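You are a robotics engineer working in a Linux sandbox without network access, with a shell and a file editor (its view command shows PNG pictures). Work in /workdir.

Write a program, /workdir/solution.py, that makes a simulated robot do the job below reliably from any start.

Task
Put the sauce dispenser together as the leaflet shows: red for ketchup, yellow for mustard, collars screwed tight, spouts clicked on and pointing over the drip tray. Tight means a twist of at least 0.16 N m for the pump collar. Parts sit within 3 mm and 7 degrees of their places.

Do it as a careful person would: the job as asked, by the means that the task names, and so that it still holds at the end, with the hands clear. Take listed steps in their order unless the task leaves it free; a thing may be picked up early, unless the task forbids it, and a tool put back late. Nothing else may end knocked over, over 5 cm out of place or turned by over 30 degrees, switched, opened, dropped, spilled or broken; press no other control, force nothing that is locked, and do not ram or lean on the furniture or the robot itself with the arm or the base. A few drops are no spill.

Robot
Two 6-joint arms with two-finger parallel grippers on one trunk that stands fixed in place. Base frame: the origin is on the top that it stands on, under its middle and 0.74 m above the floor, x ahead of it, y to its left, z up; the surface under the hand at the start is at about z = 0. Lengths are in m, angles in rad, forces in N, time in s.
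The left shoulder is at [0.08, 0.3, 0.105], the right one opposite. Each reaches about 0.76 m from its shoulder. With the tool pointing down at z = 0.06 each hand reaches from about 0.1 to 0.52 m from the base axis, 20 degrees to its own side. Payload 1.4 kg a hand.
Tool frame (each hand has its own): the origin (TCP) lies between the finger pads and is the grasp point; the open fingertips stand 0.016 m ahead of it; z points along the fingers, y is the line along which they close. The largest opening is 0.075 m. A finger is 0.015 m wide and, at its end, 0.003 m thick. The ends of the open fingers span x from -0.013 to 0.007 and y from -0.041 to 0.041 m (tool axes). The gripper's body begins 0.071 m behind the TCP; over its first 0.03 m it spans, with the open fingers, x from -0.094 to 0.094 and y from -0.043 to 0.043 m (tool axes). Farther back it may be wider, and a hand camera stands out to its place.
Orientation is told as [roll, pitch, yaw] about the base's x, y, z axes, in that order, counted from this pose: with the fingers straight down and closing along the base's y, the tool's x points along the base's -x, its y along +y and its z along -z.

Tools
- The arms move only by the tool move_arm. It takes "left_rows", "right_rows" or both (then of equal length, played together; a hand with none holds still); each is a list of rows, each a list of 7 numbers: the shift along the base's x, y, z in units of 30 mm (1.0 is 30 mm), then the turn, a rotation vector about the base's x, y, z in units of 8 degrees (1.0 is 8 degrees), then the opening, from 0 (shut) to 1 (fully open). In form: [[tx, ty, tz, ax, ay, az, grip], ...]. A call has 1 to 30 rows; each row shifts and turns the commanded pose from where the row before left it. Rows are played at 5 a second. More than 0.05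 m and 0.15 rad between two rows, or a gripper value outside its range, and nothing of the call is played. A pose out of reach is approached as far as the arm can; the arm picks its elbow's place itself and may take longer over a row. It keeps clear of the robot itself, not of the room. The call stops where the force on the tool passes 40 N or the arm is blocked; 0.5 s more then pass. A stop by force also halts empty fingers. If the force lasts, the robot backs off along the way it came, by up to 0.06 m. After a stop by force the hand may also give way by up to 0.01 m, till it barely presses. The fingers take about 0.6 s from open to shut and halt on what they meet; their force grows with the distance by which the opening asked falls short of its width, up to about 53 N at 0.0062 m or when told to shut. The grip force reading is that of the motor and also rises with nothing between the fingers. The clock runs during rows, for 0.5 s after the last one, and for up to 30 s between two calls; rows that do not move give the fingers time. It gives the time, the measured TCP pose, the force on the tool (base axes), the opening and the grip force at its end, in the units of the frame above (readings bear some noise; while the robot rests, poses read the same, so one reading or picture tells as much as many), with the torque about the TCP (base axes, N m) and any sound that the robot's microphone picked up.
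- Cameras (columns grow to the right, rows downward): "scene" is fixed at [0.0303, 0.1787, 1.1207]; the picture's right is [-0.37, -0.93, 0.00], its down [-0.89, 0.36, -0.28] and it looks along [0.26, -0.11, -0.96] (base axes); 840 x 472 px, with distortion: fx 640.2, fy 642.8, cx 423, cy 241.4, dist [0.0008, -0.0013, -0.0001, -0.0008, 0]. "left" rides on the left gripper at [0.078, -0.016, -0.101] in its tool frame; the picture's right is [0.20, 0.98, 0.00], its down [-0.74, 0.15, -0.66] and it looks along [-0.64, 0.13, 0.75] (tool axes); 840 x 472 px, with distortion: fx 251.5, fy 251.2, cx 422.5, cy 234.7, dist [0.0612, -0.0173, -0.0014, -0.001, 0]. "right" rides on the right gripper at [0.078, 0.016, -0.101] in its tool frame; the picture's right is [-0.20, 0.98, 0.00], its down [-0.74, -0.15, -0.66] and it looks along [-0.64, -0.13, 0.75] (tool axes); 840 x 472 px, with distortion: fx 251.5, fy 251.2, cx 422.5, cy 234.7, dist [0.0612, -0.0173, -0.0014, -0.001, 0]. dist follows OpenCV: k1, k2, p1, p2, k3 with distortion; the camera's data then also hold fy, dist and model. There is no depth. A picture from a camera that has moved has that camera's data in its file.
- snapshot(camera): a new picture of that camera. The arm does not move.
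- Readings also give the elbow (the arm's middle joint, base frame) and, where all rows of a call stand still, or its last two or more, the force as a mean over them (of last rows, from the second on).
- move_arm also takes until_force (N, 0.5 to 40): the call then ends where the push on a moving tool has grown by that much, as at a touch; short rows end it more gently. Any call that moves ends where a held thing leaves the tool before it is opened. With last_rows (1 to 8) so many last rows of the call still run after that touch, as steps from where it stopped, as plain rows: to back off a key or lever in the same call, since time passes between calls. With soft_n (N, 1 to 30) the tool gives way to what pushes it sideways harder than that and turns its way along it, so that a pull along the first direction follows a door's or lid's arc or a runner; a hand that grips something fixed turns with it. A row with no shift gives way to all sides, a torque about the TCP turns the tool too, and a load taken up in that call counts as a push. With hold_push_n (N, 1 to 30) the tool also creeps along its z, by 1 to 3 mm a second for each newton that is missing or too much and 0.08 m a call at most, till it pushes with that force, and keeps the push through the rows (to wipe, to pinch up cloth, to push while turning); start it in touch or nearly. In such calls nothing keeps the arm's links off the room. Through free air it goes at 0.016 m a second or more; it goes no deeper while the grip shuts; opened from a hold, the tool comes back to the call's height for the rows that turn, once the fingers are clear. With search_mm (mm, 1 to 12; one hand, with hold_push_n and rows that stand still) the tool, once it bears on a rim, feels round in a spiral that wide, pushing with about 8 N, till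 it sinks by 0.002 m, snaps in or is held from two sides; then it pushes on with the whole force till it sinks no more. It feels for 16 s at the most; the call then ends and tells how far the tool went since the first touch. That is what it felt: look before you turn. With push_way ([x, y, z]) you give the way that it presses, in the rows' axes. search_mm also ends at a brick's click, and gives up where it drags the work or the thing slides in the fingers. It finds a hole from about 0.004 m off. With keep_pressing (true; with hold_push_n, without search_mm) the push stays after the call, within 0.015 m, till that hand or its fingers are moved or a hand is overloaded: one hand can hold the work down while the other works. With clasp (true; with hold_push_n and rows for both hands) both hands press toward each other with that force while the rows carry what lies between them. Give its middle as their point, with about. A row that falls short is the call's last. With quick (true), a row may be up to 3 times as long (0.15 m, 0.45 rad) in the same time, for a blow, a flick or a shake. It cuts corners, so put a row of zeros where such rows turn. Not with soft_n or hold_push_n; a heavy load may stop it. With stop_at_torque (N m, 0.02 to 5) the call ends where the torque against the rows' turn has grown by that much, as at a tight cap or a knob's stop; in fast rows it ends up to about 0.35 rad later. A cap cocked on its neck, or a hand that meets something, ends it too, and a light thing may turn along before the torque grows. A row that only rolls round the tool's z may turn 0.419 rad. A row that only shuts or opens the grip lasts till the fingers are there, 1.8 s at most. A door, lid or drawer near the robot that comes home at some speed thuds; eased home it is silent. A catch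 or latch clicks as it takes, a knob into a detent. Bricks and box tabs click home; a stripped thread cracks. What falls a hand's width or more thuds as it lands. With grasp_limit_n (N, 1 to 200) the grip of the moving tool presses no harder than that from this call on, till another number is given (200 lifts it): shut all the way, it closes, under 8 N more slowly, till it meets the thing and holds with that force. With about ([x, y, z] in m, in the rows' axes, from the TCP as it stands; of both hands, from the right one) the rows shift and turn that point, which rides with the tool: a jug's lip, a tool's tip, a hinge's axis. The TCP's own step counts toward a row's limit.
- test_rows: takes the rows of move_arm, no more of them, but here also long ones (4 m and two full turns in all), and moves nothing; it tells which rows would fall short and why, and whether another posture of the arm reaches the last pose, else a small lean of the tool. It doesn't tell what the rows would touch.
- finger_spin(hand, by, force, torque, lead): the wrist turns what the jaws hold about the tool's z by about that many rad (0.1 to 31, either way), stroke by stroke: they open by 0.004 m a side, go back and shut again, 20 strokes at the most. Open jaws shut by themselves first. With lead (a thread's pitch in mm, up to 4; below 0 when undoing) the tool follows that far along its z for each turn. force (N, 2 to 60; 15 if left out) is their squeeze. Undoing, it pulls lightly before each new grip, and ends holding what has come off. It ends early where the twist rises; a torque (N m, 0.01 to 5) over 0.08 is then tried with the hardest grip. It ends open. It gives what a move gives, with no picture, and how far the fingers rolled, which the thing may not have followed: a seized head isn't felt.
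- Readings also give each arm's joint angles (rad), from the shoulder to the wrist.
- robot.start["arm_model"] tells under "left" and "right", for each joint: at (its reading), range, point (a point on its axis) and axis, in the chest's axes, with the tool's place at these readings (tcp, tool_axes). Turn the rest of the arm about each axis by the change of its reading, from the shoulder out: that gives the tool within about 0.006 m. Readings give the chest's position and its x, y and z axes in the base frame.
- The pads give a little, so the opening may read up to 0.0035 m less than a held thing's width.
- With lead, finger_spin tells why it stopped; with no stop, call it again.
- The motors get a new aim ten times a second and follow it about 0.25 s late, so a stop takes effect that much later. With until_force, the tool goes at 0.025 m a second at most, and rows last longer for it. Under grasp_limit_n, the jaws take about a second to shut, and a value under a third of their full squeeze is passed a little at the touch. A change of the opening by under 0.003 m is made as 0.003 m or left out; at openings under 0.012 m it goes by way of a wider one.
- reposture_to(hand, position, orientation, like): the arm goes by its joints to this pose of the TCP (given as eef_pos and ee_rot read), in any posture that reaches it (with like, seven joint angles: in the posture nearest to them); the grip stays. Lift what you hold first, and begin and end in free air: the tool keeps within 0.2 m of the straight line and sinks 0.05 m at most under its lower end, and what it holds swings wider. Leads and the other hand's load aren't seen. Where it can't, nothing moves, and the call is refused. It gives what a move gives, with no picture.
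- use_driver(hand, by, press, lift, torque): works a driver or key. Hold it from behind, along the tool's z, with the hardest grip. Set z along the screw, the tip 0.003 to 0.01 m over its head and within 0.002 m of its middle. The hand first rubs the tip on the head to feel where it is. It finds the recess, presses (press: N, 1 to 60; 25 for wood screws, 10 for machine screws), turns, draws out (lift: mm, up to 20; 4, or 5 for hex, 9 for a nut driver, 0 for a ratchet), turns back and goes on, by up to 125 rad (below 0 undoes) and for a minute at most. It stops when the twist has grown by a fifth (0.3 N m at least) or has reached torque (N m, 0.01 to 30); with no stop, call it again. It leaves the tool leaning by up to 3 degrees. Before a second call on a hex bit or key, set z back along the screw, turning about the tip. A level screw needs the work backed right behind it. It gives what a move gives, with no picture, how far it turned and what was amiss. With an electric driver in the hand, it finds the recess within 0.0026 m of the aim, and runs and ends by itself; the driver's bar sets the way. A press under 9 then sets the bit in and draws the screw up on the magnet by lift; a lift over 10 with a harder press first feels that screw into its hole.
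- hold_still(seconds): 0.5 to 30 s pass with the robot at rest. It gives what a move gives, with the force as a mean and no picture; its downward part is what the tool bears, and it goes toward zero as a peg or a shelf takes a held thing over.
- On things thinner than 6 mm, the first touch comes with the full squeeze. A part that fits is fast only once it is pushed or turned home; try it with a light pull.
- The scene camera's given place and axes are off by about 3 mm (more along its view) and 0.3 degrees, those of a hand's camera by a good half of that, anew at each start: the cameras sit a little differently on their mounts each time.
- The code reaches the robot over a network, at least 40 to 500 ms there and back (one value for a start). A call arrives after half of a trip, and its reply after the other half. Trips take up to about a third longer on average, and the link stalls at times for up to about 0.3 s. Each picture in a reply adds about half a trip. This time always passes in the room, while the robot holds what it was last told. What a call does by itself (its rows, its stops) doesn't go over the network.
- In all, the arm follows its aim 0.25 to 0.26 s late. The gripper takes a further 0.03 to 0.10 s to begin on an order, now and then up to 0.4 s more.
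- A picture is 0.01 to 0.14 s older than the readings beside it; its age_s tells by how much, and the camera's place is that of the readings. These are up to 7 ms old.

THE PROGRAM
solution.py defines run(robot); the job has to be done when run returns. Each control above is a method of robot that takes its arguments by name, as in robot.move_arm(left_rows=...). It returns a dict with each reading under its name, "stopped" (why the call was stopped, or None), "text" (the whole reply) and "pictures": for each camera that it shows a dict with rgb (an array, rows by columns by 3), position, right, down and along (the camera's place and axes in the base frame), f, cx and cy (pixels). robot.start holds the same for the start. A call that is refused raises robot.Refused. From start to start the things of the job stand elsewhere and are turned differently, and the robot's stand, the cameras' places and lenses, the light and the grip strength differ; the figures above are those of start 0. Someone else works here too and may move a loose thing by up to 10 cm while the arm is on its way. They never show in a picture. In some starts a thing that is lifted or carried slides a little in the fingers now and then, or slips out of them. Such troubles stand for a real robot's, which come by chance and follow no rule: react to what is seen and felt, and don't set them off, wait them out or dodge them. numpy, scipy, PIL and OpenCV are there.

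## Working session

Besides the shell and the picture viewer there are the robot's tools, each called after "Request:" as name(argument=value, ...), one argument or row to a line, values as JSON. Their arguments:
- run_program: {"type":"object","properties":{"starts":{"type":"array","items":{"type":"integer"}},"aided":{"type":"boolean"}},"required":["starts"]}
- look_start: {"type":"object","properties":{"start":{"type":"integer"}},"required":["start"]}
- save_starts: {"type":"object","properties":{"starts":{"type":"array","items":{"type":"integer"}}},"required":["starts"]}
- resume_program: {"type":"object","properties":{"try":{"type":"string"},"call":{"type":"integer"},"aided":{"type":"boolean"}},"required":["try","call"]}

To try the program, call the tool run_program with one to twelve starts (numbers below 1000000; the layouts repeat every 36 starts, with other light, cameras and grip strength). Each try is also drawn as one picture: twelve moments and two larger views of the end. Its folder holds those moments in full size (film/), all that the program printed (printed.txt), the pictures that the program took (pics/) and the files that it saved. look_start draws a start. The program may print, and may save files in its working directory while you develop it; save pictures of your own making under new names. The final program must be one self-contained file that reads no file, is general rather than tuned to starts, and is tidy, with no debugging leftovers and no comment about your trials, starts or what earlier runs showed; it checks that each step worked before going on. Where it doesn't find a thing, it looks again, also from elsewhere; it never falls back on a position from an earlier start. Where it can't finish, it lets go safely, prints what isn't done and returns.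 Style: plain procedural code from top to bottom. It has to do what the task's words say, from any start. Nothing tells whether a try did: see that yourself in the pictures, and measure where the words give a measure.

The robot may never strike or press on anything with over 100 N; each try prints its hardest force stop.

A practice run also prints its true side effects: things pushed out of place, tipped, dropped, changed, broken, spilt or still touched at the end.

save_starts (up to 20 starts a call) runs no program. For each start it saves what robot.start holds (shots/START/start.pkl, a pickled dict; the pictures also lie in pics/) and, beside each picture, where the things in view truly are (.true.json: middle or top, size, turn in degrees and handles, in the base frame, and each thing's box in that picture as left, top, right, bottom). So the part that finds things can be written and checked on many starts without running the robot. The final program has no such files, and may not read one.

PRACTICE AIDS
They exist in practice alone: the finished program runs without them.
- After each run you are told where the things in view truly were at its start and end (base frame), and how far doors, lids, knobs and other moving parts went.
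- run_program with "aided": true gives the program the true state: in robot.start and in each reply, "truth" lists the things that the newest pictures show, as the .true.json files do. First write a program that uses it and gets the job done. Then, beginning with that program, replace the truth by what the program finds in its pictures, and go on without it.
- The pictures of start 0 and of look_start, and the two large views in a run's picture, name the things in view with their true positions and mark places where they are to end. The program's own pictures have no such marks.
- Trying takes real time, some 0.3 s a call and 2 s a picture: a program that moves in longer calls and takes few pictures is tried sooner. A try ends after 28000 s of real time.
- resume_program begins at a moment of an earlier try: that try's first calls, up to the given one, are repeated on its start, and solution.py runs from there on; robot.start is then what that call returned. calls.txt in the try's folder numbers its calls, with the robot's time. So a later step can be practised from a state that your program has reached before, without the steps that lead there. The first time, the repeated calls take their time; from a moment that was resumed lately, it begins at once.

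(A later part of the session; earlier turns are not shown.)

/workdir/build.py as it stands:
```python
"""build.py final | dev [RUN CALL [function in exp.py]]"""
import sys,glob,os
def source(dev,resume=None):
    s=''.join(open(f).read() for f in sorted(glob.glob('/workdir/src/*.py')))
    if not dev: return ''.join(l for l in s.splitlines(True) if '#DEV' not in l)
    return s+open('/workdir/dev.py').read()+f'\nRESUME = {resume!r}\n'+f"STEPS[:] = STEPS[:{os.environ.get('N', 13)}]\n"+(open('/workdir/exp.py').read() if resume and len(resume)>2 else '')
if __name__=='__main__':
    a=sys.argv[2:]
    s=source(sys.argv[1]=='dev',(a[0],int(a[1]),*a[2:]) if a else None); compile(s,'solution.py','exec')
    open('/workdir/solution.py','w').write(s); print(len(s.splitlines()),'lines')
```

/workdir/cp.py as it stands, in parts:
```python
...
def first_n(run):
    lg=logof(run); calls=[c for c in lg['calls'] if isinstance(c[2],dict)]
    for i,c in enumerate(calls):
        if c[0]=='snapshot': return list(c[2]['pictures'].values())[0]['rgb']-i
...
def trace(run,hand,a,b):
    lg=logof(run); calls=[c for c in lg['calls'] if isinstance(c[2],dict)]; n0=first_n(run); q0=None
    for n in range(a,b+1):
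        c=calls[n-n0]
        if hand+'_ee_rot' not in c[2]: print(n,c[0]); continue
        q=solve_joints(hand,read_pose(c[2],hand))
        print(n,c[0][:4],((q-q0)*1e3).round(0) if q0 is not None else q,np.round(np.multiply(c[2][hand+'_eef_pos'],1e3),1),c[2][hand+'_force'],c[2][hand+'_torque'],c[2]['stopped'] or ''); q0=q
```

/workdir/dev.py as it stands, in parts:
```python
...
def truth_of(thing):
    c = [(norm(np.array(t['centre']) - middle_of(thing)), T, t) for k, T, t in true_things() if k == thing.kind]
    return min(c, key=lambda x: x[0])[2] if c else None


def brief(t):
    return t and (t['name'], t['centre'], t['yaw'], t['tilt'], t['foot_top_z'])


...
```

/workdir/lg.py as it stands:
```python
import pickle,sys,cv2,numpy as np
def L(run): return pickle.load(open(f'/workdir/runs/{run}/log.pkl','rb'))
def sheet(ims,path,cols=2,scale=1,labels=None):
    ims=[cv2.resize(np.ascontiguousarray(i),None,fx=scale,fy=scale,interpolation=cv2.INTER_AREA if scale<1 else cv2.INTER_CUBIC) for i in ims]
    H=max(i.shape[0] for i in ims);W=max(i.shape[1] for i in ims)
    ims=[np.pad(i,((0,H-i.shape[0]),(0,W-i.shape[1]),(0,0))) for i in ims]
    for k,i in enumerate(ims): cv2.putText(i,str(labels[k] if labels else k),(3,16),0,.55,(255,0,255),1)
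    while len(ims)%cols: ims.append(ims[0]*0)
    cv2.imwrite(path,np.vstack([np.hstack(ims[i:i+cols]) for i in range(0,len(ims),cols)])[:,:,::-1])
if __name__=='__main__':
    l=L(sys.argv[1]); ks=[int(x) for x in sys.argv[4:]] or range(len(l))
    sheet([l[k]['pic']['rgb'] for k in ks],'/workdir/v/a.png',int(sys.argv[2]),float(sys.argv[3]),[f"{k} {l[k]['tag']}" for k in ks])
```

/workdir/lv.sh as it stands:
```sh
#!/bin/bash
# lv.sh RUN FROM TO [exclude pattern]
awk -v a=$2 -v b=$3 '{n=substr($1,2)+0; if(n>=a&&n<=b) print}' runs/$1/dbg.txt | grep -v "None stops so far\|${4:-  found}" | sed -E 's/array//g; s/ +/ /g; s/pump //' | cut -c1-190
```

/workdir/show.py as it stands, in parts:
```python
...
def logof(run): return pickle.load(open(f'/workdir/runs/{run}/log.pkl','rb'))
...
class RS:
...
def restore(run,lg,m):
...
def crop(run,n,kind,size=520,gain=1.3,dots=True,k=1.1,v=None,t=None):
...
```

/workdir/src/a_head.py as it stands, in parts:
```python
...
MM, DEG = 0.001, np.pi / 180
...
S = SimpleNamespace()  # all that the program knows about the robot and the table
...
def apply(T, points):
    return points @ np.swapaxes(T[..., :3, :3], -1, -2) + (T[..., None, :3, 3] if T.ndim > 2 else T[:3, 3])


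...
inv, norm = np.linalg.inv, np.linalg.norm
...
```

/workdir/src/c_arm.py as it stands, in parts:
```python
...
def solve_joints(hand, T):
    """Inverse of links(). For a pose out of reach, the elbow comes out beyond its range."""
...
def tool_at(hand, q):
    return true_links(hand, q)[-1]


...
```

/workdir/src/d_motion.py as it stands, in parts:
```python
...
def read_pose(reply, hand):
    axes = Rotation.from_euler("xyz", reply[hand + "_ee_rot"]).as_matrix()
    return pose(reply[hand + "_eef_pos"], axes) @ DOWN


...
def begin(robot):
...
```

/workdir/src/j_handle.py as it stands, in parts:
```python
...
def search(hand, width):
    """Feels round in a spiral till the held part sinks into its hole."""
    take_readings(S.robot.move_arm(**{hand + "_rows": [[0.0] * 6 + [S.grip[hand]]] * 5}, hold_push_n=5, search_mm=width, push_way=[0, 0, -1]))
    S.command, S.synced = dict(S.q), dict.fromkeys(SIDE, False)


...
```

```bash
cd /workdir; ./lv.sh 028_start7 222 240 | cut -c1-170; ./lv.sh 028_start24 380 399 | cut -c1-170; cat > t.py <<'EOF'
from cp import *
trace('028_start7','left',229,239)
trace('028_start24','left',388,398)
EOF
python3 t.py; grep -h " miss " runs/028_start*/dbg.txt | sed -E 's/.*miss \[//; s/\]//' | awk '{n=sqrt($1*$1+$2*$2+$3*$3); h[int(n)]++} END{for(i=0;i<12;i++) printf "%d:%d ", i,h[i]}'
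```

```text
[223 421s] sunk True [202.9, 200.0, 197.1, 194.3] [-0.458 0.121 -8.494] [ 0.34 -0.008 -8.494]
[228 431s] lowered [-1.754 0.093 1.33 ] [0.5, -1.5, -0.7]
[231 434s] seated 0.8 [ 0.034 0.253 0.07 0.278 -0.345 -0. ] bear 0.83 [-0.314 -0.013 0.71 -0.197 0.15 -0.145] ('barrel', [0.268, 0.32, 0.078], -132.0, 0, [0.029, 0.126])
[231 434s] DONE barrel red
[232 434s] PICK barrel left 2.16 tilt 42 42 at [ 0.234 -0.246] to [0.388 0.34 0.031] 
[235 442s] loose barrel 0.54 0.42 [-3.619 -2.294 0. ] err [-1.4 -2.2 -0.5]
[239 446s] NOTE move_arm None left hand out of reach, approached as far as the arm can: row 6 (row 6: the arm would meet the other arm; short by 0.003 m and 0.0 rad)
[239 449s] SETBACK the hand can't get to the barrel
[380 714s] sunk True [166.8, 163.9, 160.4, 156.0] [-0.137 -0.148 -6.471] [ 0.179 -0.306 -6.471]
[381 716s] lowered [-0.923 1.521 -2.368] [0.6, 0.9, -0.5]
[384 719s] mouth 0.81 bear 0.76 [-0.604 -0.332 0.086 -0.274 -0.203 -0.03 ]
[384 719s] DONE spring yellow
[385 719s] PICK plunger left 1.39 tilt 30 30 at [ 0.384 -0.142] to [0.343 0.152 0.097] 
[388 727s] loose plunger 0.64 0.9 [ 0.301 -0.404 0. ] err [-0.8 -1.4 0. ]
[391 731s] loose plunger 0.66 0.91 [0.426 0.89 0. ] err [-0.4 -0.5 0. ]
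[398 741s] miss [ 0.528 -1.716 4.633]
[398 741s] SETBACK the hand can't get to the plunger
229 move [ 0.03  -0.404  2.107  1.09   0.143  0.182] [267.1 321.8 135.1] [0.8, -0.7, 0.0] [0.0, 0.0, -0.02] 
230 move [ -26.  -38. -148.  182.    6.   21.] [250.3 316.5 177.2] [-0.1, 0.4, -1.8] [-0.02, -0.04, -0.04] 
231 snapshot
232 snapshot
233 move [ 0. -1.  1. -1.  0. -0.] [250.4 316.6 177.3] [-1.3, 0.1, -1.3] [-0.01, 0.01, -0.04] 
234 move [-1144.  1173. -1095.  -320.  -588.  -815.] [ 244.2 -214.4  141.3] [-2.8, 3.9, -1.3] [-0.02, 0.02, 0.01] 
235 snapshot
236 repo [-3. -2.  3. -1.  2.  3.] [ 242.8 -214.6  141.7] [-1.3, 1.6, -0.7] [-0.01, 0.02, 0.0] 
237 move [ -0.   1.  -1. -22. -15.  -3.] [ 242.5 -219.7  144.3] [-0.3, -1.4, 0.9] [-0.02, 0.02, -0.02] 
238 move [ 0.  4. -2. 11. -0.  4.] [ 241.8 -217.9  141.7] [-1.3, 2.9, -1.5] [0.0, -0.01, -0.03] 
239 move [-33.  84. -50. -54.  23.  20.] [ 235.8 -242.7  119. ] [-2.9, 6.7, -1.6] [0.02, 0.06, -0.09] 
388 snapshot
389 repo [-0.967  0.704  0.935  0.968  0.108  0.223] [ 364.3 -127.1  120.6] [1.9, -1.5, 1.0] [0.01, 0.0, 0.01] 
390 move [ 10.  84. -24. -62.  -0.  -0.] [ 379.3 -139.6   90.8] [-0.4, -1.2, 1.2] [0.01, 0.01, 0.01] 
391 snapshot
392 move [-3. 14. -3. -8.  5. -9.] [ 380.4 -141.5   85.4] [-2.6, 3.1, -1.2] [-0.03, 0.0, -0.03] 
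393 move [-0.  4. 10. -3.  8. -0.] [ 380.5 -139.6   80.2] [1.9, -2.2, 2.2] [0.03, 0.01, -0.01] 
394 move [  1.  -0.  -0. -11.  -1.  -1.] [ 382.1 -141.6   81.4] [1.1, -1.3, 0.2] [0.04, -0.04, -0.05] 
395 repo [ 0. -0.  0. -0.  0.  0.] [ 382.1 -141.6   81.3] [0.4, -0.7, -0.1] [0.02, -0.04, -0.03] 
396 move [ 1. -2.  4. -4.  1.  2.] [ 382.6 -141.3   81.5] [0.6, -1.8, -0.3] [0.03, 0.01, 0.02] 
397 move [-1.  1. -2.  1. -7. -1.] [ 381.4 -142.2   81.4] [-0.1, 0.1, -0.2] [-0.02, 0.04, 0.04] 
398 move [ 0. -1.  9.  0.  8. -1.] [ 381.4 -139.7   78.6] [3.6, -4.3, 1.7] [0.0, 0.07, 0.0] 
0:67 1:78 2:7 3:5 4:1 5:0 6:0 7:2 8:2 9:0 10:1 11:0 
```

```bash
cd /workdir; ./lv.sh 028_start7 895 1245 "  found\|loose \|miss \|refit\|press [369] \|press 1[258]" | cut -c1-180
```

```text
[897 1611s] lifted 32.5 held 0.50 0.81 [0.037 0.909 0.033 0.263 0.456 0.124] err [ 1.6 0.1 0.6 -0. ]
[907 1636s] set down [27.4, 25.9, 25.9, 25.7] [0.199 0.082 0.003]
[910 1639s] PICK spout left 1.69 tilt 30 30 at [0.199 0.082] to [0.27 0.322 0.164] 
[924 1671s] slid? 0.71 0.76 [ 0.209 -0.013 0.115 -0.438 -0.044 0.501]
[924 1671s] lifted 32.3 held 0.26 0.71 [ 0.491 0.744 -0.371 -1.11 -0.104 0.683] err [-0. -4.2 -0.3 -0.1]
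[927 1681s] rod [-1.076 0.056]
[927 1681s] high bear 0.77 [-1.031 1.865 0.47 0.301 0.007 0.008] held 0.74 0.72 [-0.062 -0.016 -0.055 -0.146 0.147 -0.039] rel (([0.4, 1. , 0. ]), 1) aim [0. 0. 0.]
[934 1688s] lined 1 3 0.7 bear 0.77 [-0.61 1.382 0.458 0.182 0.111 -0.167] held 0.76 0.71 [-0.064 -0.119 -0.067 -0.21 0.214 -0.239] rel (([ 0.1, 0.5, -0.3]), 2)
[939 1695s] sunk True [199.5, 196.5, 193.6, 190.5] [ 2.672 -0.196 -6.79 ] [ 3.298 -0.164 -6.79 ]
[940 1696s] lowered [-0.99 0.138 0.819] [0.3, -0.7, -1.0]
[947 1705s] press 21 [-0.1, -1.8, 24.4] 157.6
[948 1706s] press 25 [-0.1, -1.7, 27.8] 157.0
[949 1707s] press 29 [2.0, -1.2, 32.4] 156.3
[950 1709s] SETBACK the spout doesn't click on
[960 1726s] set down [25.0, 24.7, 24.6] [0.279 0.041 0.003]
[963 1730s] PICK spout left 2.1 tilt 30 30 at [0.279 0.041] to [0.27 0.322 0.164] 
[974 1757s] lifted 32.5 held 0.61 0.72 [ 0.309 0.476 -0.281 -0.366 -0.398 0.965] err [ 2.1 -2.3 -0.3 0.2]
[976 1764s] rod [ 0.691 -0.485]
[976 1764s] high bear 0.76 [-0.973 1.847 1.035 0.246 -0.065 -0.008] held 0.70 0.67 [-0.016 0.032 -0.161 -0.115 0.103 0.08 ] rel (([ 0.6, 0.5, -0.1]), 1) aim [0. 0. 0.]
[982 1770s] lined 1 2 0.8 bear 0.77 [-0.547 1.897 0.785 0.25 0.058 -0.011] held 0.69 0.68 [-0.048 0.002 -0.137 -0.069 0.038 0.029] rel (([-0.1, 0.3, -0.5]), 1)
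[988 1778s] sunk True [202.0, 199.1, 196.2, 193.3, 189.7] [ 2.525 -0.75 -8.08 ] [ 3.741 -0.143 -8.08 ]
[989 1780s] lowered [-1.7 -0.329 0.903] [-0.2, -0.4, -0.9]
[996 1788s] press 21 [-0.6, -0.9, 25.3] 156.9
[997 1790s] press 25 [0.9, 0.0, 27.9] 156.3
[998 1791s] press 29 [0.7, -0.9, 32.9] 155.6
[999 1792s] SETBACK the spout doesn't click on
[1011 1813s] set down [26.3, 24.1, 24.0, 23.9] [0.28 0.122 0.002]
[1014 1817s] PICK spout left 2.69 tilt 30 30 at [0.279 0.122] to [0.27 0.322 0.164] 
[1024 1840s] lifted 32.5 held 0.64 0.76 [-0.243 0.66 -0.316 0.031 -0.202 0.461] err [ 1.9 -0.6 -0.6 0. ]
[1025 1840s] NOTE move_arm stopped in row 11 (left hand): the held thing left the tool; the commanded pose is now the measured one stopped in row 11 (left hand): the held thing lef
[1025 1844s] SETBACK the spout slipped out of the fingers
[1047 1877s] PICK spout left 3.37 tilt 51 51 at [0.316 0.158] to [0.27 0.322 0.164] 
[1059 1907s] lifted 32.8 held 0.31 0.63 [-0.135 0.667 -0.485 -0.026 -0.031 -0.667] err [ 0.5 -2. 0.3 -0.1]
[1061 1914s] rod [ 0.412 -0.863]
[1061 1914s] high bear 0.71 [-1.752 -0.267 1.865 0.006 0.033 0.157] held 0.65 0.67 [-0.119 0.194 0.108 0.191 -0.192 0.25 ] rel (([ 1.1, 1.8, -0.9]), 1) aim [0. 0. 0.]
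[1071 1924s] lined 2 5 0.5 bear 0.73 [-1.407 -1.548 1.84 -0.086 0.002 -0.052] held 0.64 0.66 [-0.055 0.258 0.152 0.267 -0.242 0.321] rel (([ 0.5, 1.7, -1.5]), 1)
[1076 1931s] sunk True [196.7, 192.6, 190.1, 187.3] [ 2.907 -0.895 -7.579] [ 3.737 -1.483 -7.579]
[1077 1933s] lowered [-1.706 0.441 -0.063] [-0.1, 0.5, -1.1]
[1084 1941s] press 21 [-0.3, -0.2, 24.7] 155.3
[1085 1942s] press 25 [-1.1, -2.6, 29.5] 154.8
[1086 1944s] press 29 [0.1, -3.3, 32.5] 154.0
[1087 1945s] SETBACK the spout doesn't click on
[1090 1953s] slid? 0.61 0.72 [ 0.543 -0.001 0.089 -0.228 -0.328 0.533]
[1098 1964s] set down [22.3, 20.6, 20.7, 20.4] [0.36 0.04 0.001]
[1101 1967s] PICK spout left 3.1 tilt 51 51 at [0.36 0.04] to [0.27 0.322 0.164] 
[1113 1992s] lifted 33.0 held 0.47 0.51 [ 0.076 0.177 -0.348 0.134 0.239 -0.257] err [ 0.2 -6.1 0.6 4.6]
[1115 1997s] slid? 0.45 0.6 [ 0.735 2.006 0.202 1.09 -1.302 -6.001]
[1115 1997s] rod [ 0.321 -1.118]
[1115 1997s] high bear 0.72 [-1.916 -0.505 1.943 -0.08 0.024 -0.002] held 0.45 0.60 [-0.128 2.087 0.028 1.09 -1.302 -6.001] rel (([ 0.7, 2.4, -1. ]), 2) aim [0. 0. 0.]
[1128 2010s] slid? 0.49 0.61 [-0.601 -0.982 -0.063 -0.759 0.298 2.754]
[1138 2021s] lined 5 14 1.0 bear 0.72 [-1.344 -0.392 2.01 -0.056 0.028 0.066] held 0.53 0.56 [-0.108 -0.019 -0.014 0.047 -0.111 -0.157] rel (([ 1.3, 2.3, -0.8]), 2)
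[1144 2028s] sunk True [198.4, 194.8, 192.1, 189.1, 186.1] [ 3.336 -1.219 -8.8 ] [ 3.826 -1.957 -8.8 ]
[1145 2030s] lowered [-0.833 0.384 1.373] [-0.7, -1.2, 0.4]
[1149 2034s] NOTE move_arm None heard: snap
[1153 2039s] seated 0.67 [ 0.314 0.403 0.087 0.098 -0.135 0.528] bear 0.59 [-1.082 -0.061 1.194 -0.045 -0.06 -0.24 ] ('spout', [0.265, 0.285, 0.178], -6.0, 0, [0.163, 0.193])
[1155 2043s] aim scene False -15.0 ('spout', [0.265, 0.285, 0.178], -6.0, 0, [0.163, 0.193]) ('sauce dispenser', [0.332, 0.298, 0.052], 9.0, 0, [0.0, 0.104])
[1158 2047s] aim left True -14.9 ('spout', [0.265, 0.285, 0.178], -6.0, 0, [0.163, 0.193]) ('sauce dispenser', [0.332, 0.298, 0.052], 9.0, 0, [0.0, 0.104])
[1158 2047s] TURN right 3.55 60 14.9 15
[1183 2085s] turned [-0.534 -0.174 -0.115 0.234 -0.412 -0.232] [0.0, -1.8, -0.7] [-0.02, 0.01, 0.01]
[1188 2094s] aim scene False -0.0 ('spout', [0.273, 0.285, 0.178], 8.0, 0, [0.163, 0.193]) ('sauce dispenser', [0.332, 0.298, 0.052], 9.0, 0, [0.0, 0.104])
[1191 2098s] aim left True -0.9 ('spout', [0.273, 0.285, 0.178], 8.0, 0, [0.163, 0.193]) ('sauce dispenser', [0.332, 0.298, 0.052], 9.0, 0, [0.0, 0.104])
[1191 2098s] DONE spout red
[1192 2098s] PICK spout left 3.48 tilt 27 27 at [ 0.173 -0.01 ] to [0.388 0.34 0.164] 
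[1205 2117s] lifted 32.5 held 0.44 0.74 [ 0.287 0.795 0.063 -0.022 0.384 -0.632] err [-1.2 -2.6 0.8 -0.5]
[1208 2126s] slid? 0.46 0.74 [-0.055 -0.143 -0.015 -0.263 0.062 1.854]
[1208 2126s] rod [0.155 0.197]
[1208 2126s] high bear 0.70 [-0.615 1.285 -1.761 0.409 0.245 -0.091] held 0.46 0.74 [ 0.063 -0.072 -0.001 -0.263 0.062 1.854] rel (([-1.5, 0.8, 0.1]), 1) aim [0. 0. 0.]
[1214 2132s] lined 1 2 0.7 bear 0.71 [-0.703 0.9 -1.767 0.401 0.35 -0.069] held 0.71 0.73 [-0.022 0.009 -0.028 0.092 -0.065 0.16 ] rel (([-1.2, 1.4, 0.2]), 1)
[1219 2138s] sunk True [198.1, 194.4, 192.1, 189.7] [ 1.583 -0.718 -7.283] [ 1.975 -0.364 -7.283]
[1220 2139s] lowered [-0.111 -0.32 0.961] [-0.3, 0.0, 0.6]
[1226 2145s] NOTE move_arm None heard: snap
[1230 2151s] seated 0.79 [ 0.207 0.095 0.259 -0.111 -0.758 0.753] bear 0.71 [-0.545 0.045 -0.936 0.393 0.318 -0.125] ('spout', [0.393, 0.304, 0.178], 10.0, 0, [0.163, 0.193])
[1232 2154s] aim scene False 0.0 ('spout', [0.393, 0.304, 0.178], 10.0, 0, [0.163, 0.193]) ('sauce dispenser', [0.332, 0.298, 0.052], 9.0, 0, [0.0, 0.104])
[1235 2158s] aim left True 1.3 ('spout', [0.393, 0.304, 0.178], 10.0, 0, [0.163, 0.193]) ('sauce dispenser', [0.332, 0.298, 0.052], 9.0, 0, [0.0, 0.104])
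[1238 2162s] aim scene False -0.9 ('spout', [0.273, 0.285, 0.178], 8.0, 0, [0.163, 0.193]) ('sauce dispenser', [0.332, 0.298, 0.052], 9.0, 0, [0.0, 0.104])
[1241 2167s] aim left True -0.7 ('spout', [0.273, 0.285, 0.178], 8.0, 0, [0.163, 0.193]) ('sauce dispenser', [0.332, 0.298, 0.052], 9.0, 0, [0.0, 0.104])
[1241 2167s] DONE spout yellow
[1243 2171s] cpu 219 rss 402
```

```bash
cd /workdir; python3 - <<'EOF'
import glob,re
for f in sorted(glob.glob('/workdir/runs/02[6-8]_start*/dbg.txt')):
    cur=[];tilt=0
    for l in open(f):
        m=re.search(r'PICK spout \w+ \S+ tilt (\d+) (\d+)',l)
        if m: tilt=m.group(2)
        m=re.search(r'press (\d+) \[(\S+), (\S+), (\S+)\] (\S+)',l)
        if m: cur.append(f"{float(m.group(4)):.0f}N:{m.group(5)[1:]}")
        elif cur and ('seated' in l or 'SETBACK' in l):
            m=re.search(r"\('pump spout', (.*)\)",l)
            print(f[14:25],tilt,' '.join(cur), m.group(1)[15:] if m else 'FAIL'); cur=[]
EOF
```

```text
026_start16 24 7N:64.1 8N:63.5 12N:62.8 12N:62.0 15N:60.6 0.178], -89.0, 0, [0.163, 0.193]
026_start16 30 6N:64.0 10N:63.4 11N:62.9 14N:62.2 16N:61.3 21N:58.8  0.178], -89.0, 0, [0.163, 0.193]
026_start18 24 6N:64.3 10N:64.1 12N:63.8 15N:63.2 16N:62.1 0.178], -89.0, 0, [0.163, 0.193]
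026_start18 36 7N:63.8 10N:63.2 11N:62.5 14N:61.6 17N:60.2 18N:57.4 0.178], -89.0, 0, [0.163, 0.193]
026_start19 21 7N:64.7 8N:63.9 10N:63.3 14N:62.4 14N:61.1 0.177], -93.0, 3, [0.159, 0.194]
026_start19 24 4N:64.0 9N:63.0 12N:62.2 14N:61.3 17N:60.5 19N:58.9 0.178], -92.0, 0, [0.163, 0.193]
026_start22 33 8N:64.2 8N:63.5 11N:62.7 14N:62.1 16N:60.7 19N:57.4  0.178], 158.0, 0, [0.163, 0.193]
026_start22 24 6N:64.2 8N:64.1 12N:63.6 14N:63.2 15N:62.1  0.176], 159.0, 4, [0.158, 0.194]
026_start3/ 48 8N:64.2 10N:63.3 12N:62.6 14N:61.9 16N:61.1 18N:57.9 0.178], 132.0, 0, [0.163, 0.193]
026_start3/ 33 7N:64.9 8N:64.4 11N:63.9 14N:63.4 16N:61.9 .178], 132.0, 0, [0.163, 0.193]
028_start24 21 5N:64.7 9N:64.2 11N:63.7 15N:62.9 17N:62.2 19N:61.3 0.178], -117.0, 0, [0.163, 0.193]
028_start24 24 7N:64.3 9N:63.8 11N:63.1 14N:62.2 18N:61.2 0.178], -118.0, 0, [0.163, 0.193]
028_start26 27 6N:64.6 9N:64.2 11N:63.7 12N:62.6 0.178], 17.0, 0, [0.163, 0.193]
028_start26 24 6N:64.5 9N:64.3 11N:63.8 14N:63.3 17N:62.2 0.178], 18.0, 0, [0.163, 0.193]
028_start27 18 9N:63.4 10N:62.7 13N:61.9 15N:61.1 17N:59.5 0.178], -9.0, 0, [0.163, 0.193]
028_start27 45 6N:63.5 7N:62.1 11N:61.1 14N:60.1 16N:58.0 0.178], -4.0, 0, [0.163, 0.193]
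028_start28 39 4N:63.3 9N:62.5 8N:61.3 14N:60.0 15N:58.4 18N:55.1 21N:53.4 0.177], -156.0, 3, [0.159, 0.194]
028_start28 30 6N:63.5 6N:62.7 12N:61.8 13N:60.8 15N:58.9  0.178], -157.0, 0, [0.163, 0.193]
028_start29 21 7N:63.7 10N:62.9 13N:62.6 15N:62.4 16N:61.1 0.176], 10.0, 3, [0.158, 0.194]
028_start29 27 8N:64.9 8N:64.0 8N:62.8 10N:61.8 16N:61.1 19N:59.4 0.178], 11.0, 0, [0.163, 0.193]
028_start30 24 6N:63.6 10N:63.1 12N:62.8 14N:62.6 16N:61.7 20N:60.2 .177], -83.0, 4, [0.159, 0.195]
028_start30 30 9N:65.6 11N:64.4 12N:63.4 16N:62.7 19N:61.2  0.178], -84.0, 0, [0.163, 0.193]
028_start31 24 6N:65.0 10N:64.6 12N:64.1 14N:63.4 18N:62.6 0.178], -180.0, 0, [0.163, 0.193]
028_start31 30 7N:64.3 9N:63.6 12N:62.7 14N:62.1 15N:60.7 18N:57.7 0.178], -179.0, 0, [0.163, 0.193]
028_start32 24 4N:64.0 8N:63.7 10N:63.3 14N:62.4 16N:61.2 0.178], 14.0, 0, [0.163, 0.193]
028_start32 27 7N:64.8 10N:64.3 12N:63.4 13N:62.6 16N:61.3 18N:59.7 0.177], 14.0, 2, [0.16, 0.194]
028_start33 30 7N:65.6 10N:64.8 12N:64.2 14N:63.6 16N:61.9 19N:59.4 0.178], -45.0, 0, [0.163, 0.193]
028_start33 27 8N:63.8 10N:63.2 12N:62.6 13N:62.1 17N:61.2 0.178], -45.0, 0, [0.163, 0.193]
028_start7/ 30 7N:64.3 8N:63.9 10N:63.6 13N:61.9 18N:60.9 20N:58.3 24N:57.6 28N:57.0 32N:56.3 FAIL
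028_start7/ 30 6N:64.1 8N:63.8 10N:63.1 12N:62.1 17N:59.9 22N:57.3 25N:56.9 28N:56.3 33N:55.6 FAIL
028_start7/ 51 5N:63.0 8N:62.3 11N:61.6 14N:59.8 16N:58.1 21N:55.9 25N:55.3 30N:54.8 32N:54.0 FAIL
028_start7/ 51 5N:63.1 10N:62.1 12N:61.4 14N:58.8 0.178], -6.0, 0, [0.163, 0.193]
028_start7/ 27 7N:64.7 8N:63.9 12N:63.6 15N:63.1 16N:62.1 18N:60.8 0.178], 10.0, 0, [0.163, 0.193]
```

```bash
cd /workdir; cat > t.py <<'EOF'
from cp import *
import re
for run in ['028_start7','028_start28','028_start29','028_start30','028_start32','028_start24','028_start31','026_start19','026_start22']:
    lg=logof(run); calls=[c for c in lg['calls'] if isinstance(c[2],dict)]; n0=first_n(run)
    L=open(f'runs/{run}/dbg.txt').read().split('\n')
    hand=None; ns=[]
    for l in L:
        m=re.search(r'PICK spout (\w+)',l)
        if m: hand=m.group(1)
        m=re.match(r'\[(\d+).*press',l)
        if m: ns.append(int(m.group(1)))
        elif ns and ('seated' in l or 'SETBACK' in l):
            hv=[m for m in lg['views'] if m['tag']=='hover' and m['n']<ns[0]][-1]
            begin(RS(lg['calls'][0][2])); S.calibration=hv['calibration']; S.slack=hv['extra']['slack']
            sp=[t for t in hv['things'] if t.state=='held'][0]; di=[t for t in hv['things'] if t.kind=='dispenser'][0]
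            out=[]
            for n in [ns[0]-1,ns[len(ns)//2],ns[-1],ns[-1]+1,ns[-1]+2]:
                r=calls[n-n0][2]
                if hand+'_ee_rot' not in r: continue
                T=tool_at(hand,solve_joints(hand,read_pose(r,hand)))@sp.in_hand
                z=(inv(T)@np.eye(4))[:3,2]
                p=apply(inv(di.T),T[:3,3]); p[0]-=np.sign(p[0])*0.06; p[1]-=0.0316
                out.append(f"({p[0]/MM:.0f},{p[1]/MM:.0f}|{z[1]/DEG:.1f},{z[0]/DEG:.1f})")
            m=re.search(r"\('pump spout', .*\], \S+, (\d+), ",l)
            heard=[re.search('heard.*',c[2]['text']).group(0) for c in calls[ns[0]-n0:ns[-1]-n0+8] if 'heard' in c[2]['text']]
            print(run[4:],ns[0],*out,'tilt '+m.group(1) if m else 'FAIL',heard); ns=[]
print([t for t in lg['views'][-1]['truth'] if 'spout' in t['name']][0])
EOF
python3 t.py
```

```text
start7 941 (-1,0|0.0,0.2) (-3,-1|-0.1,6.0) (-8,-1|-0.3,8.6) (-4,0|0.4,10.6) (-5,1|0.5,9.8) FAIL []
start7 990 (-2,-0|-0.0,0.2) (-3,-2|-0.3,5.6) (-9,-2|-0.3,9.4) (-4,-1|0.3,11.3) (-3,-0|0.4,10.8) FAIL []
start7 1078 (-2,1|-0.1,0.2) (-2,-1|-2.5,5.8) (-5,1|-3.4,8.7) (-1,2|-3.0,10.6) (-1,4|-2.7,10.4) FAIL []
start7 1146 (-1,1|-0.1,0.6) (-2,-1|-1.2,3.4) (-2,-1|-1.5,3.9) (-2,2|-1.1,4.8) (-2,2|-1.1,4.8) tilt 0 ['heard: snap']
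start7 1221 (-0,-0|-0.4,0.0) (-1,0|-1.0,2.1) (-4,-1|-1.3,3.2) (-2,1|-1.0,3.8) (-2,1|-1.1,3.9) tilt 0 ['heard: snap']
start28 1088 (1,1|-0.1,-0.2) (4,0|0.7,-0.5) (6,-3|0.1,-0.1) (2,-1|1.4,-1.0) (2,-1|1.3,-0.9) tilt 3 ['heard: snap']
start28 1164 (0,-1|0.1,-0.4) (4,-1|1.6,-0.8) (5,-2|2.2,-0.9) (2,-1|2.8,-1.2) (2,-1|2.9,-1.3) tilt 0 ['heard: snap']
start29 761 (0,-3|5.5,-1.6) (-0,-2|2.6,-0.8) (-0,2|0.4,-0.1) (-0,1|0.1,0.1) (-0,1|0.1,0.1) tilt 3 ['heard: snap']
start29 869 (-0,2|-2.0,-2.0) (-2,2|-0.5,-0.8) (-4,-1|-0.0,-0.5) (-1,-1|0.6,0.0) (-1,-1|0.7,0.1) tilt 0 ['heard: snap']
start30 999 (-0,-1|0.1,-0.1) (-1,-2|1.0,2.4) (-4,-4|1.5,3.6) (-2,-2|1.7,4.4) (-2,-3|1.7,4.4) tilt 4 ['heard: snap']
start30 1040 (-1,1|0.2,0.4) (-2,1|0.6,1.0) (-3,-1|0.5,1.0) (-2,1|1.2,1.6) (-2,1|1.2,1.6) tilt 0 ['heard: snap']
start32 776 (-1,1|-0.1,-0.0) (-1,3|-2.7,0.3) (-2,4|-4.8,0.5) (-1,3|-5.3,0.4) (-1,3|-5.3,0.4) tilt 0 ['heard: snap']
start32 853 (-1,0|0.0,-0.1) (-2,-1|1.8,1.4) (-5,-4|2.2,2.1) (-3,-2|3.2,2.6) (-3,-2|3.2,2.6) tilt 2 ['heard: snap']
start24 930 (0,-0|0.0,-0.0) (1,-1|1.3,0.1) (1,-3|2.2,-0.1) (1,-2|2.8,-0.1) (1,-2|2.8,-0.1) tilt 0 ['heard: snap']
start24 975 (-1,-1|-0.2,0.1) (-1,-2|2.0,1.2) (-1,-4|3.8,2.2) (-1,-3|4.5,2.2) (-1,-3|4.5,2.2) tilt 0 ['heard: snap']
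start31 810 (2,-1|0.3,-0.1) (1,-3|1.4,-2.2) (1,-4|2.3,-4.1) (2,-3|2.9,-4.2) (2,-2|2.9,-4.2) tilt 0 ['heard: snap']
start31 857 (0,0|-0.1,0.3) (-1,3|-1.4,-0.7) (0,6|-1.8,-1.0) (2,2|-3.3,-0.8) (2,2|-3.3,-0.8) tilt 0 ['heard: snap']
start19 941 (-1,-0|0.2,-0.2) (-1,-2|2.1,0.5) (-2,-3|3.3,1.2) (-2,-2|3.8,1.2) (-2,-2|3.8,1.3) tilt 3 ['heard: snap']
start19 1011 (0,1|-2.2,-2.1) (-0,0|-0.7,-0.7) (-1,-2|-0.0,-0.1) (-1,-0|0.6,0.2) (-1,-0|0.5,0.2) tilt 0 ['heard: snap']
start22 792 (0,1|-0.6,1.1) (3,-0|-0.0,-0.7) (5,-3|-0.1,-1.2) (3,0|1.3,-1.9) (3,0|1.2,-2.0) tilt 0 ['heard: snap']
start22 866 (1,0|0.1,-0.0) (-0,2|-1.7,-0.8) (-0,4|-3.2,-1.5) (1,2|-3.7,-1.2) (1,3|-3.7,-1.2) tilt 4 ['heard: snap']
{'name': 'pump spout', 'centre': [0.326, -0.086, 0.178], 'size': [0.034, 0.104, 0.03], 'yaw': 158.0, 'tilt': 0, 'foot_top_z': [0.163, 0.193]}
```

```bash
cd /workdir; cat > t.py <<'EOF'
from cp import *
for run in ['028_start28','028_start29','028_start30','028_start32','026_start19','026_start22']:
    lg=logof(run); seen=set()
    for m in lg['views']:
        if m['tag'] in('seated','aim') and any(t.kind=='spout' and t.T[2,3]>0.1 for t in m['things']):
            s=' '.join(f"{t['name'][5:8]}{t['tilt']}{t['foot_top_z']}" for t in m['truth'] if t['name'] in('pump spout','pump plunger') and t['centre'][2]>0.1)
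            if s not in seen: print(run,m['n'],s); seen.add(s)
EOF
python3 t.py
```

```text
028_start28 1098 plu3[0.094, 0.176] plu0[0.095, 0.175] spo3[0.159, 0.194]
028_start28 1172 plu3[0.094, 0.176] plu0[0.095, 0.175] spo3[0.159, 0.194] spo0[0.163, 0.193]
028_start29 769 plu3[0.094, 0.176] plu0[0.095, 0.175] spo3[0.158, 0.194]
028_start29 878 plu3[0.094, 0.176] plu0[0.095, 0.175] spo3[0.158, 0.194] spo0[0.163, 0.193]
028_start30 1008 plu4[0.094, 0.176] plu0[0.095, 0.175] spo4[0.159, 0.195]
028_start30 1048 plu4[0.094, 0.176] plu0[0.095, 0.175] spo4[0.159, 0.195] spo0[0.163, 0.193]
028_start32 784 plu0[0.095, 0.175] plu0[0.095, 0.175] spo0[0.163, 0.193]
028_start32 862 plu0[0.095, 0.175] plu2[0.095, 0.176] spo0[0.163, 0.193] spo2[0.16, 0.194]
026_start19 949 plu3[0.094, 0.176] plu0[0.095, 0.175] spo3[0.159, 0.194]
026_start19 1020 plu3[0.094, 0.176] plu0[0.095, 0.175] spo3[0.159, 0.194] spo0[0.163, 0.193]
026_start22 801 plu0[0.095, 0.175] plu0[0.095, 0.175] spo0[0.163, 0.193]
026_start22 874 plu0[0.095, 0.175] plu4[0.094, 0.176] spo0[0.163, 0.193] spo4[0.158, 0.194]
```

```bash
cd /workdir; ./lv.sh 028_start27 960 1463 "  found\|loose \|miss \|refit\|press \|high \|aim " | sed -E 's/bear ([0-9.]+) \[[^]]*\]/b\1/; s/held ([0-9. ]+) \[[^]]*\]/h\1/; s/sunk (\w+) \[[^]]*\] \[[^]]*\]/sunk \1/' | cut -c1-130 | head -70
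```

```text
[969 1703s] lined 4 13 1.1 b0.75 h0.85 0.85 rel (([ 1.1, 1.1, -0.5]), 0)
[975 1711s] sunk False [-0.422 -0.151 -0.89 ]
[982 1718s] lined 1 2 0.7 b0.77 h0.81 0.85 rel (([ 1.5, 0.5, -0.3]), 0)
[987 1725s] sunk False [ 0.531 0.317 -0.775]
[1004 1743s] lined 3 9 1.0 b0.79 h0.83 0.84 rel (([ 1. , 0.9, -1. ]), 0)
[1009 1750s] sunk False [ 0.342 -0.323 -0.816]
[1015 1755s] lined 1 1 0.6 b0.78 h0.85 0.86 rel (([ 1. , 0.5, -0.3]), 1)
[1021 1763s] sunk False [-0.481 1.432 -0.597]
[1045 1788s] lined 5 14 1.0 b0.78 h0.86 0.86 rel (([ 1.8, 0.3, -1. ]), 1)
[1051 1796s] sunk False [-1.267 -0.633 -0.542]
[1083 1831s] lined 6 20 1.5 b0.77 h0.87 0.84 rel (([ 1.5, 0.3, -0.9]), 1)
[1088 1838s] sunk False [ 0.949 -0.749 -0.404]
[1121 1874s] lined 7 20 0.7 b0.74 h0.85 0.85 rel (([1.9, 0.6, 1.9]), 2)
[1127 1881s] sunk False [ 2.088 0.702 -1.121]
[1134 1887s] lined 1 2 1.0 b0.75 h0.85 0.86 rel (([ 1.2, 0.2, -0.9]), 2)
[1139 1896s] sunk False [-0.274 2.497 -0.976]
[1148 1904s] lined 1 4 0.2 b0.74 h0.84 0.84 rel (([ 1. , 0.9, -0.4]), 0)
[1153 1910s] sunk False [ 0.484 -2.223 -0.562]
[1155 1912s] SETBACK the spout won't go into its place
[1158 1923s] slid? 0.44 0.82 [-0.139 -0.066 -0.938 1.006 -0.56 1.561]
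[1158 1923s] slid? 0.82 0.86 [ 0.308 0.693 -0.256 1.522 -0.806 -0.103]
[1167 1935s] set down [23.8, 22.0, 20.1, 18.8, 18.6, 18.5] [ 0.275 0.239 -0.001]
[1170 1938s] PICK spout left 2.78 tilt 36 36 at [0.273 0.239] to [0.511 0.129 0.164] 
[1181 1952s] lifted 32.2 h0.72 0.91 err [-1.8 1.2 -0.4 -0.8]
[1184 1963s] rod [-3.466 0.739]
[1201 1980s] lined 3 10 1.2 b0.75 h0.86 0.86 rel (([ 1. , 1.5, -0.9]), 0)
[1207 1988s] sunk False [-0.351 0.398 -0.634]
[1225 2005s] lined 4 9 0.6 b0.78 h0.84 0.86 rel (([ 1. , 0.9, -0.8]), 1)
[1231 2012s] sunk False [ 0.22 -0.192 -0.649]
[1265 2046s] lined 7 21 1.0 b0.75 h0.82 0.85 rel (([ 0.9, 1.2, -0.8]), 1)
[1269 2050s] sunk False [ 0.463 -0.937 -0.846]
[1275 2056s] lined 1 1 0.6 b0.74 h0.82 0.86 rel (([ 1. , 1. , -0.8]), 1)
[1280 2062s] sunk False [ 1.881 1.061 -0.728]
[1290 2071s] lined 2 4 1.0 b0.75 h0.81 0.87 rel (([ 0.9, 0.9, -1. ]), 1)
[1295 2077s] sunk False [-0.618 1.954 -0.559]
[1299 2080s] slid? 0.77 0.87 [-0.068 0.072 -0.001 0.24 0.044 0.545]
[1301 2082s] lined 1 1 0.9 b0.75 h0.88 0.88 rel (([ 1. , 0.9, -0.7]), 1)
[1306 2088s] sunk False [-1.609 -0.237 -0.451]
[1331 2113s] lined 5 15 0.7 b0.76 h0.84 0.84 rel (([ 0.9, 1.2, -0.6]), 0)
[1336 2120s] sunk False [ 2.31 0.212 -1.157]
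[1350 2132s] lined 3 6 0.6 b0.76 h0.86 0.87 rel (([ 0.8, 1.2, -0.5]), 1)
[1355 2139s] sunk False [ 0.123 -1.956 -0.114]
[1368 2152s] lined 2 7 0.8 b0.77 h0.82 0.83 rel (([ 1. , 1.5, -0.9]), 1)
[1374 2159s] sunk False [-0.132 2.582 -0.655]
[1376 2160s] SETBACK the spout won't go into its place
[1388 2182s] set down [27.1, 25.7, 24.4, 24.2, 24.0] [ 0.159 -0.079 0.004]
[1391 2185s] PICK spout left 3.05 tilt 45 45 at [ 0.159 -0.079] to [0.511 0.129 0.164] 
[1409 2212s] slid? 0.57 0.61 [ 0.644 0.051 -0.068 0.267 -0.443 0.011]
[1409 2212s] lifted 32.5 h0.48 0.57 err [-4.3 -2.5 -0.9 0.5]
[1412 2222s] slid? 0.55 0.71 [ 0.131 0.705 0.504 0.114 0.085 -0.19 ]
[1412 2222s] rod [-0.697 0.14 ]
[1420 2231s] lined 1 4 0.8 b0.60 h0.70 0.72 rel (([-2.7, 1. , -1.1]), 1)
[1427 2240s] sunk True [ 1.191 0.102 -6.11 ]
[1428 2241s] lowered [ 0.223 -0.521 0.234] [5.6, 0.6, 4.4]
[1433 2246s] NOTE move_arm None heard: snap
[1437 2252s] seated 0.59 [ 0.063 -0.263 0.313 -0.399 -0.027 -1.253] b0.67 ('spout', [0.508, 0.093, 0.178], -4.0, 0, [0.163, 0.193]
[1440 2257s] TURN right 3.18 54 -5.3 -5
[1457 2285s] turned [ 1.273 0.886 0.921 0.642 -0.272 0.787] [2.3, 2.6, 1.8] [-0.02, 0.02, 0.01]
[1463 2295s] DONE spout yellow
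[1463 2295s] cpu 170 rss 445
```

```bash
cd /workdir; grep -h " rod " runs/028_start27/dbg.txt; echo; grep -h " rod " runs/02[68]_start*/dbg.txt | sed -E 's/.*rod \[//; s/\]//' | awk '{n=sqrt($1*$1+$2*$2); h[int(n*2)]++} END{for(i=0;i<12;i++) printf "%.1f:%d ", i/2,h[i]}'; cat > t.py <<'EOF'
from show import *
run='028_start27'; lg=logof(run)
ns=[m['n'] for m in lg['views'] if m['tag'] in('high','hover') and m['n']>940]; print(ns)
ims=[]
for n in (ns[0],ns[1],1184,1201):
    m=[m for m in lg['views'] if m['n']==n][-1]; v=restore(run,lg,m)
    t=[t for t in S.things if t.kind=='plunger' and t.colour=='yellow'][0]; print(brief(truth_of(t)), brief(truth_of(S.dispenser)), inv(S.dispenser.T)@t.T[:,3])
    ims.append(crop(run,n,'plunger',560,1.3,True,1.3,v,t))
sheet(ims,'/workdir/v/a.png',2,1,['a','b','1184','1201'])
EOF
python3 t.py
```

```text
[425 715s]   rod [-0.017 -0.182]
[609 1078s]   rod [-3.466  0.739]
[876 1554s]   rod [-0.017 -0.182]
[948 1679s]   rod [-3.466  0.739]
[1184 1963s]   rod [-3.466  0.739]
[1412 2222s]   rod [-0.697  0.14 ]

0.0:25 0.5:31 1.0:8 1.5:0 2.0:0 2.5:0 3.0:0 3.5:3 4.0:0 4.5:0 5.0:0 5.5:0 [948, 969, 982, 1004, 1015, 1045, 1083, 1119, 1134, 1148, 1184, 1201, 1225, 1265, 1275, 1290, 1301, 1331, 1350, 1368, 1412, 1420]
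('pump plunger', [0.51, 0.128, 0.135], 141.0, 0, [0.095, 0.175]) ('sauce dispenser', [0.447, 0.107, 0.052], -9.0, 0, [0.0, 0.104]) [0.059 0.032 0.095 1.   ]
('pump plunger', [0.51, 0.128, 0.135], 141.0, 0, [0.095, 0.175]) ('sauce dispenser', [0.447, 0.107, 0.052], -9.0, 0, [0.0, 0.104]) [0.059 0.032 0.095 1.   ]
('pump plunger', [0.511, 0.128, 0.135], 140.0, 0, [0.095, 0.175]) ('sauce dispenser', [0.447, 0.107, 0.052], -9.0, 0, [0.0, 0.104]) [0.059 0.032 0.095 1.   ]
('pump plunger', [0.511, 0.128, 0.135], 140.0, 0, [0.095, 0.175]) ('sauce dispenser', [0.447, 0.107, 0.052], -9.0, 0, [0.0, 0.104]) [0.059 0.032 0.095 1.   ]
```

View /workdir/v/a.png

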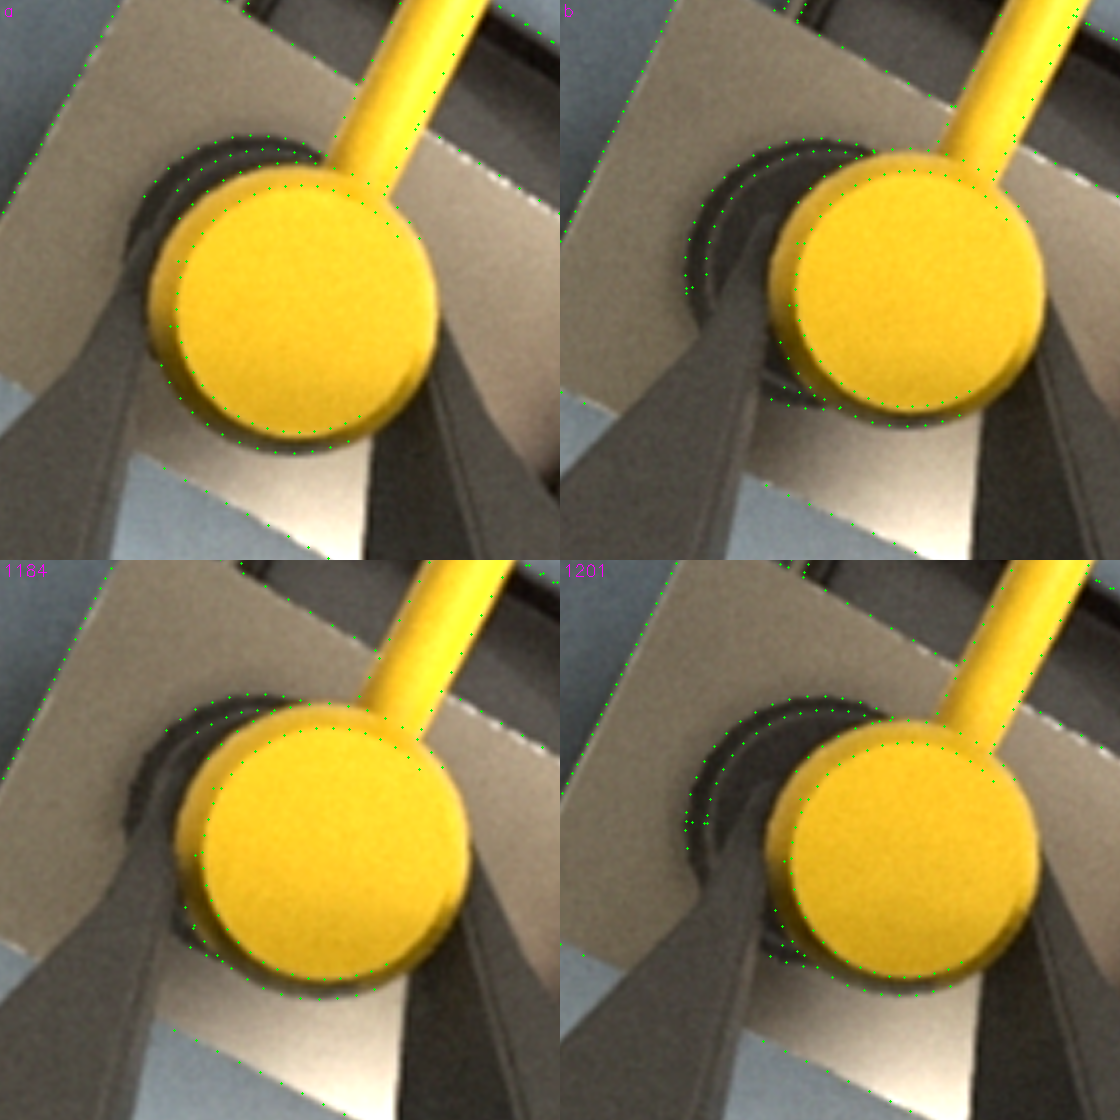

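```bash
cd /workdir; ./lv.sh 028_start28 1015 1075 "  found\|refit\|press" | cut -c1-150;  ./lv.sh 028_start33 815 870 "  found\|refit\|press" | cut -c1-150; ./lv.sh 028_start24 310 340 | cut -c1-150; grep -h "NOTE" runs/028_start*/dbg.txt | grep -v "heard: snap\|first touch" | sed -E 's/^\[[0-9]+ [0-9]+s\] +NOTE //; s/[0-9.]+/N/g' | cut -c1-130 | sort | uniq -c | sort -rn | head
```

```text
[1026 1724s] twist 0.015 0.48 0.1
[1031 1732s] collar 0.71 -0.4 bear 0.86 ('collar', [0.391, -0.056, 0.112], 171.0, 0, [0.092, 0.132])
[1031 1732s] DONE collar yellow
[1032 1732s] PICK spout left 2.33 tilt 39 39 at [0.082 0.12 ] to [ 0.5 -0.009 0.164] 
[1037 1748s] loose spout 0.57 0.55 [-5.565 -4.807 0. ] err [-8.7 -5.6 0. -0.7]
[1041 1753s] loose spout 0.48 0.57 [1.732 0.145 0. ] err [-7.1 -5.2 0. -0.1]
[1043 1756s] miss [-0.273 -0.531 -0.196]
[1046 1760s] slid? 0.69 0.75 [-0.079 -0.057 0.022 -0.045 0.057 -0.065]
[1046 1760s] lifted 32.4 held 0.22 0.69 [ 1.063 0.408 1.226 -1.23 1.785 -0.608] err [-7. -4.1 0.4 -0.8]
[1046 1760s] SETBACK no free way for the arm
[1055 1778s] set down [22.3, 20.7, 20.5, 20.3] [0.316 0.12 0.001]
[1058 1781s] PICK spout left 1.74 tilt 39 39 at [0.317 0.12 ] to [ 0.5 -0.009 0.164] 
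[1061 1785s] loose spout 0.65 0.74 [0.858 0.899 0. ] err [-0.3 -3.5 -0. -0. ]
[1064 1789s] loose spout 0.64 0.68 [-0.723 -0.092 0. ] err [-1.2 -3.7 -0. 0.2]
[1065 1791s] miss [ 0.928 -0.007 0.337]
[1068 1795s] lifted 32.8 held 0.63 0.75 [-0.374 0.328 -0.203 -0.102 -0.208 -0.061] err [-0.3 -4.1 0.3 0.2]
[1071 1803s] rod [-0.689 -0.421]
[1071 1803s] high bear 0.73 [-0.379 -0.137 -0.132 -0.167 0.44 0.153] held 0.68 0.69 [-0.084 0.132 0.011 0.046 0.113 -0.099] rel (([ 0. , -1.3, 0. ]), 
[816 1670s] NOTE move_arm stopped in row 17 (left hand): the held thing left the tool; the commanded pose is now the measured one stopped in row 17 (l
[816 1675s] stroke 7.9 [0.04, 0.0, 0.03] [0.2, 0.1, 1.1]
[826 1696s] twist 0.005 0.53 0.08
[831 1705s] collar 0.72 -0.0 bear 0.98 ('collar', [0.297, 0.042, 0.112], -167.0, 0, [0.092, 0.132])
[831 1705s] DONE collar yellow
[832 1705s] PICK spout right 5.82 tilt 51 51 at [-0.108 0.077] to [0.212 0.127 0.164] 
[837 1722s] NOTE move_arm None right hand out of reach, approached as far as the arm can: row 5 (row 5: the arm would meet the other arm; short by 0.0
[837 1724s] SETBACK no free way for the arm
[838 1724s] NOTE move_arm None the right forearm leant on something, up to 7 N
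[839 1726s] NOTE reposture_to None the right forearm leant on something, up to 6 N
[841 1729s] PICK spout left 3.69 tilt 0 0 at [-0.108 0.077] to [ 0.16 -0.08 0. ] 
[848 1761s] loose spout 0.5 0.67 [-6.763 -4.638 0. ] err [-9.2 -4.7 -0. -0.2]
[852 1767s] loose spout 0.54 0.72 [-0.53 0.799 0. ] err [-9.7 -3.9 -0. -0.4]
[853 1770s] miss [ 0.239 -0.138 -1.287]
[856 1773s] lifted 32.5 held 0.24 0.69 [-0.195 0.516 1.038 -0.008 0.818 0.313] err [-8.4 -3.7 0.9 -0.1]
[860 1793s] slid? 0.43 0.75 [-0.217 -0.301 1.032 -0.06 -0.24 1.674]
[868 1805s] set down [27.9, 27.5, 24.9, 24.7, 22.8] [ 0.158 -0.077 0.002]
[311 587s] mouth 0.82 bear 0.74 [-0.513 -1.15 -0.278 -0.092 -0.435 0.045]
[311 587s] DONE spring red
[312 587s] PICK spring right 2.23 tilt 45 45 at [ 0.579 -0.018] to [0.289 0.045 0.108] 
[317 602s] loose spring 0.04 0.04 [ 0.507 -2.449 0. ] err [ 52.5 -19.4 0. ]
[317 602s] SETBACK the spring is no longer where it was
[339 643s] PICK spring left 1.67 tilt 30 30 at [ 0.525 -0.002] to [0.289 0.045 0.108] 
     16 move_arm stopped in row N (left hand): the held thing left the tool; the commanded pose is now the measured one stopped in row N (
      3 move_arm None heard: thud
      2 move_arm stopped in row N (right hand): the held thing left the tool; the commanded pose is now the measured one stopped in row N 
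      2 move_arm None right hand out of reach, approached as far as the arm can: row N (row N: the arm would meet the robot's body; short 
      2 move_arm None right hand out of reach, approached as far as the arm can: row N (row N: the arm would meet the other arm; short by 
      1 reposture_to stopped (left hand): the held thing left the tool; the commanded pose is now the measured one stopped (left hand): th
      1 reposture_to None the right forearm leant on something, up to N N
      1 move_arm stopped in row N (right hand): the force on the tool passed its limit at N N (the readings are from after the stop); the 
      1 move_arm None the right forearm leant on something, up to N N
      1 move_arm None left hand out of reach, approached as far as the arm can: row N (row N: the arm would meet the other arm; short by N
```

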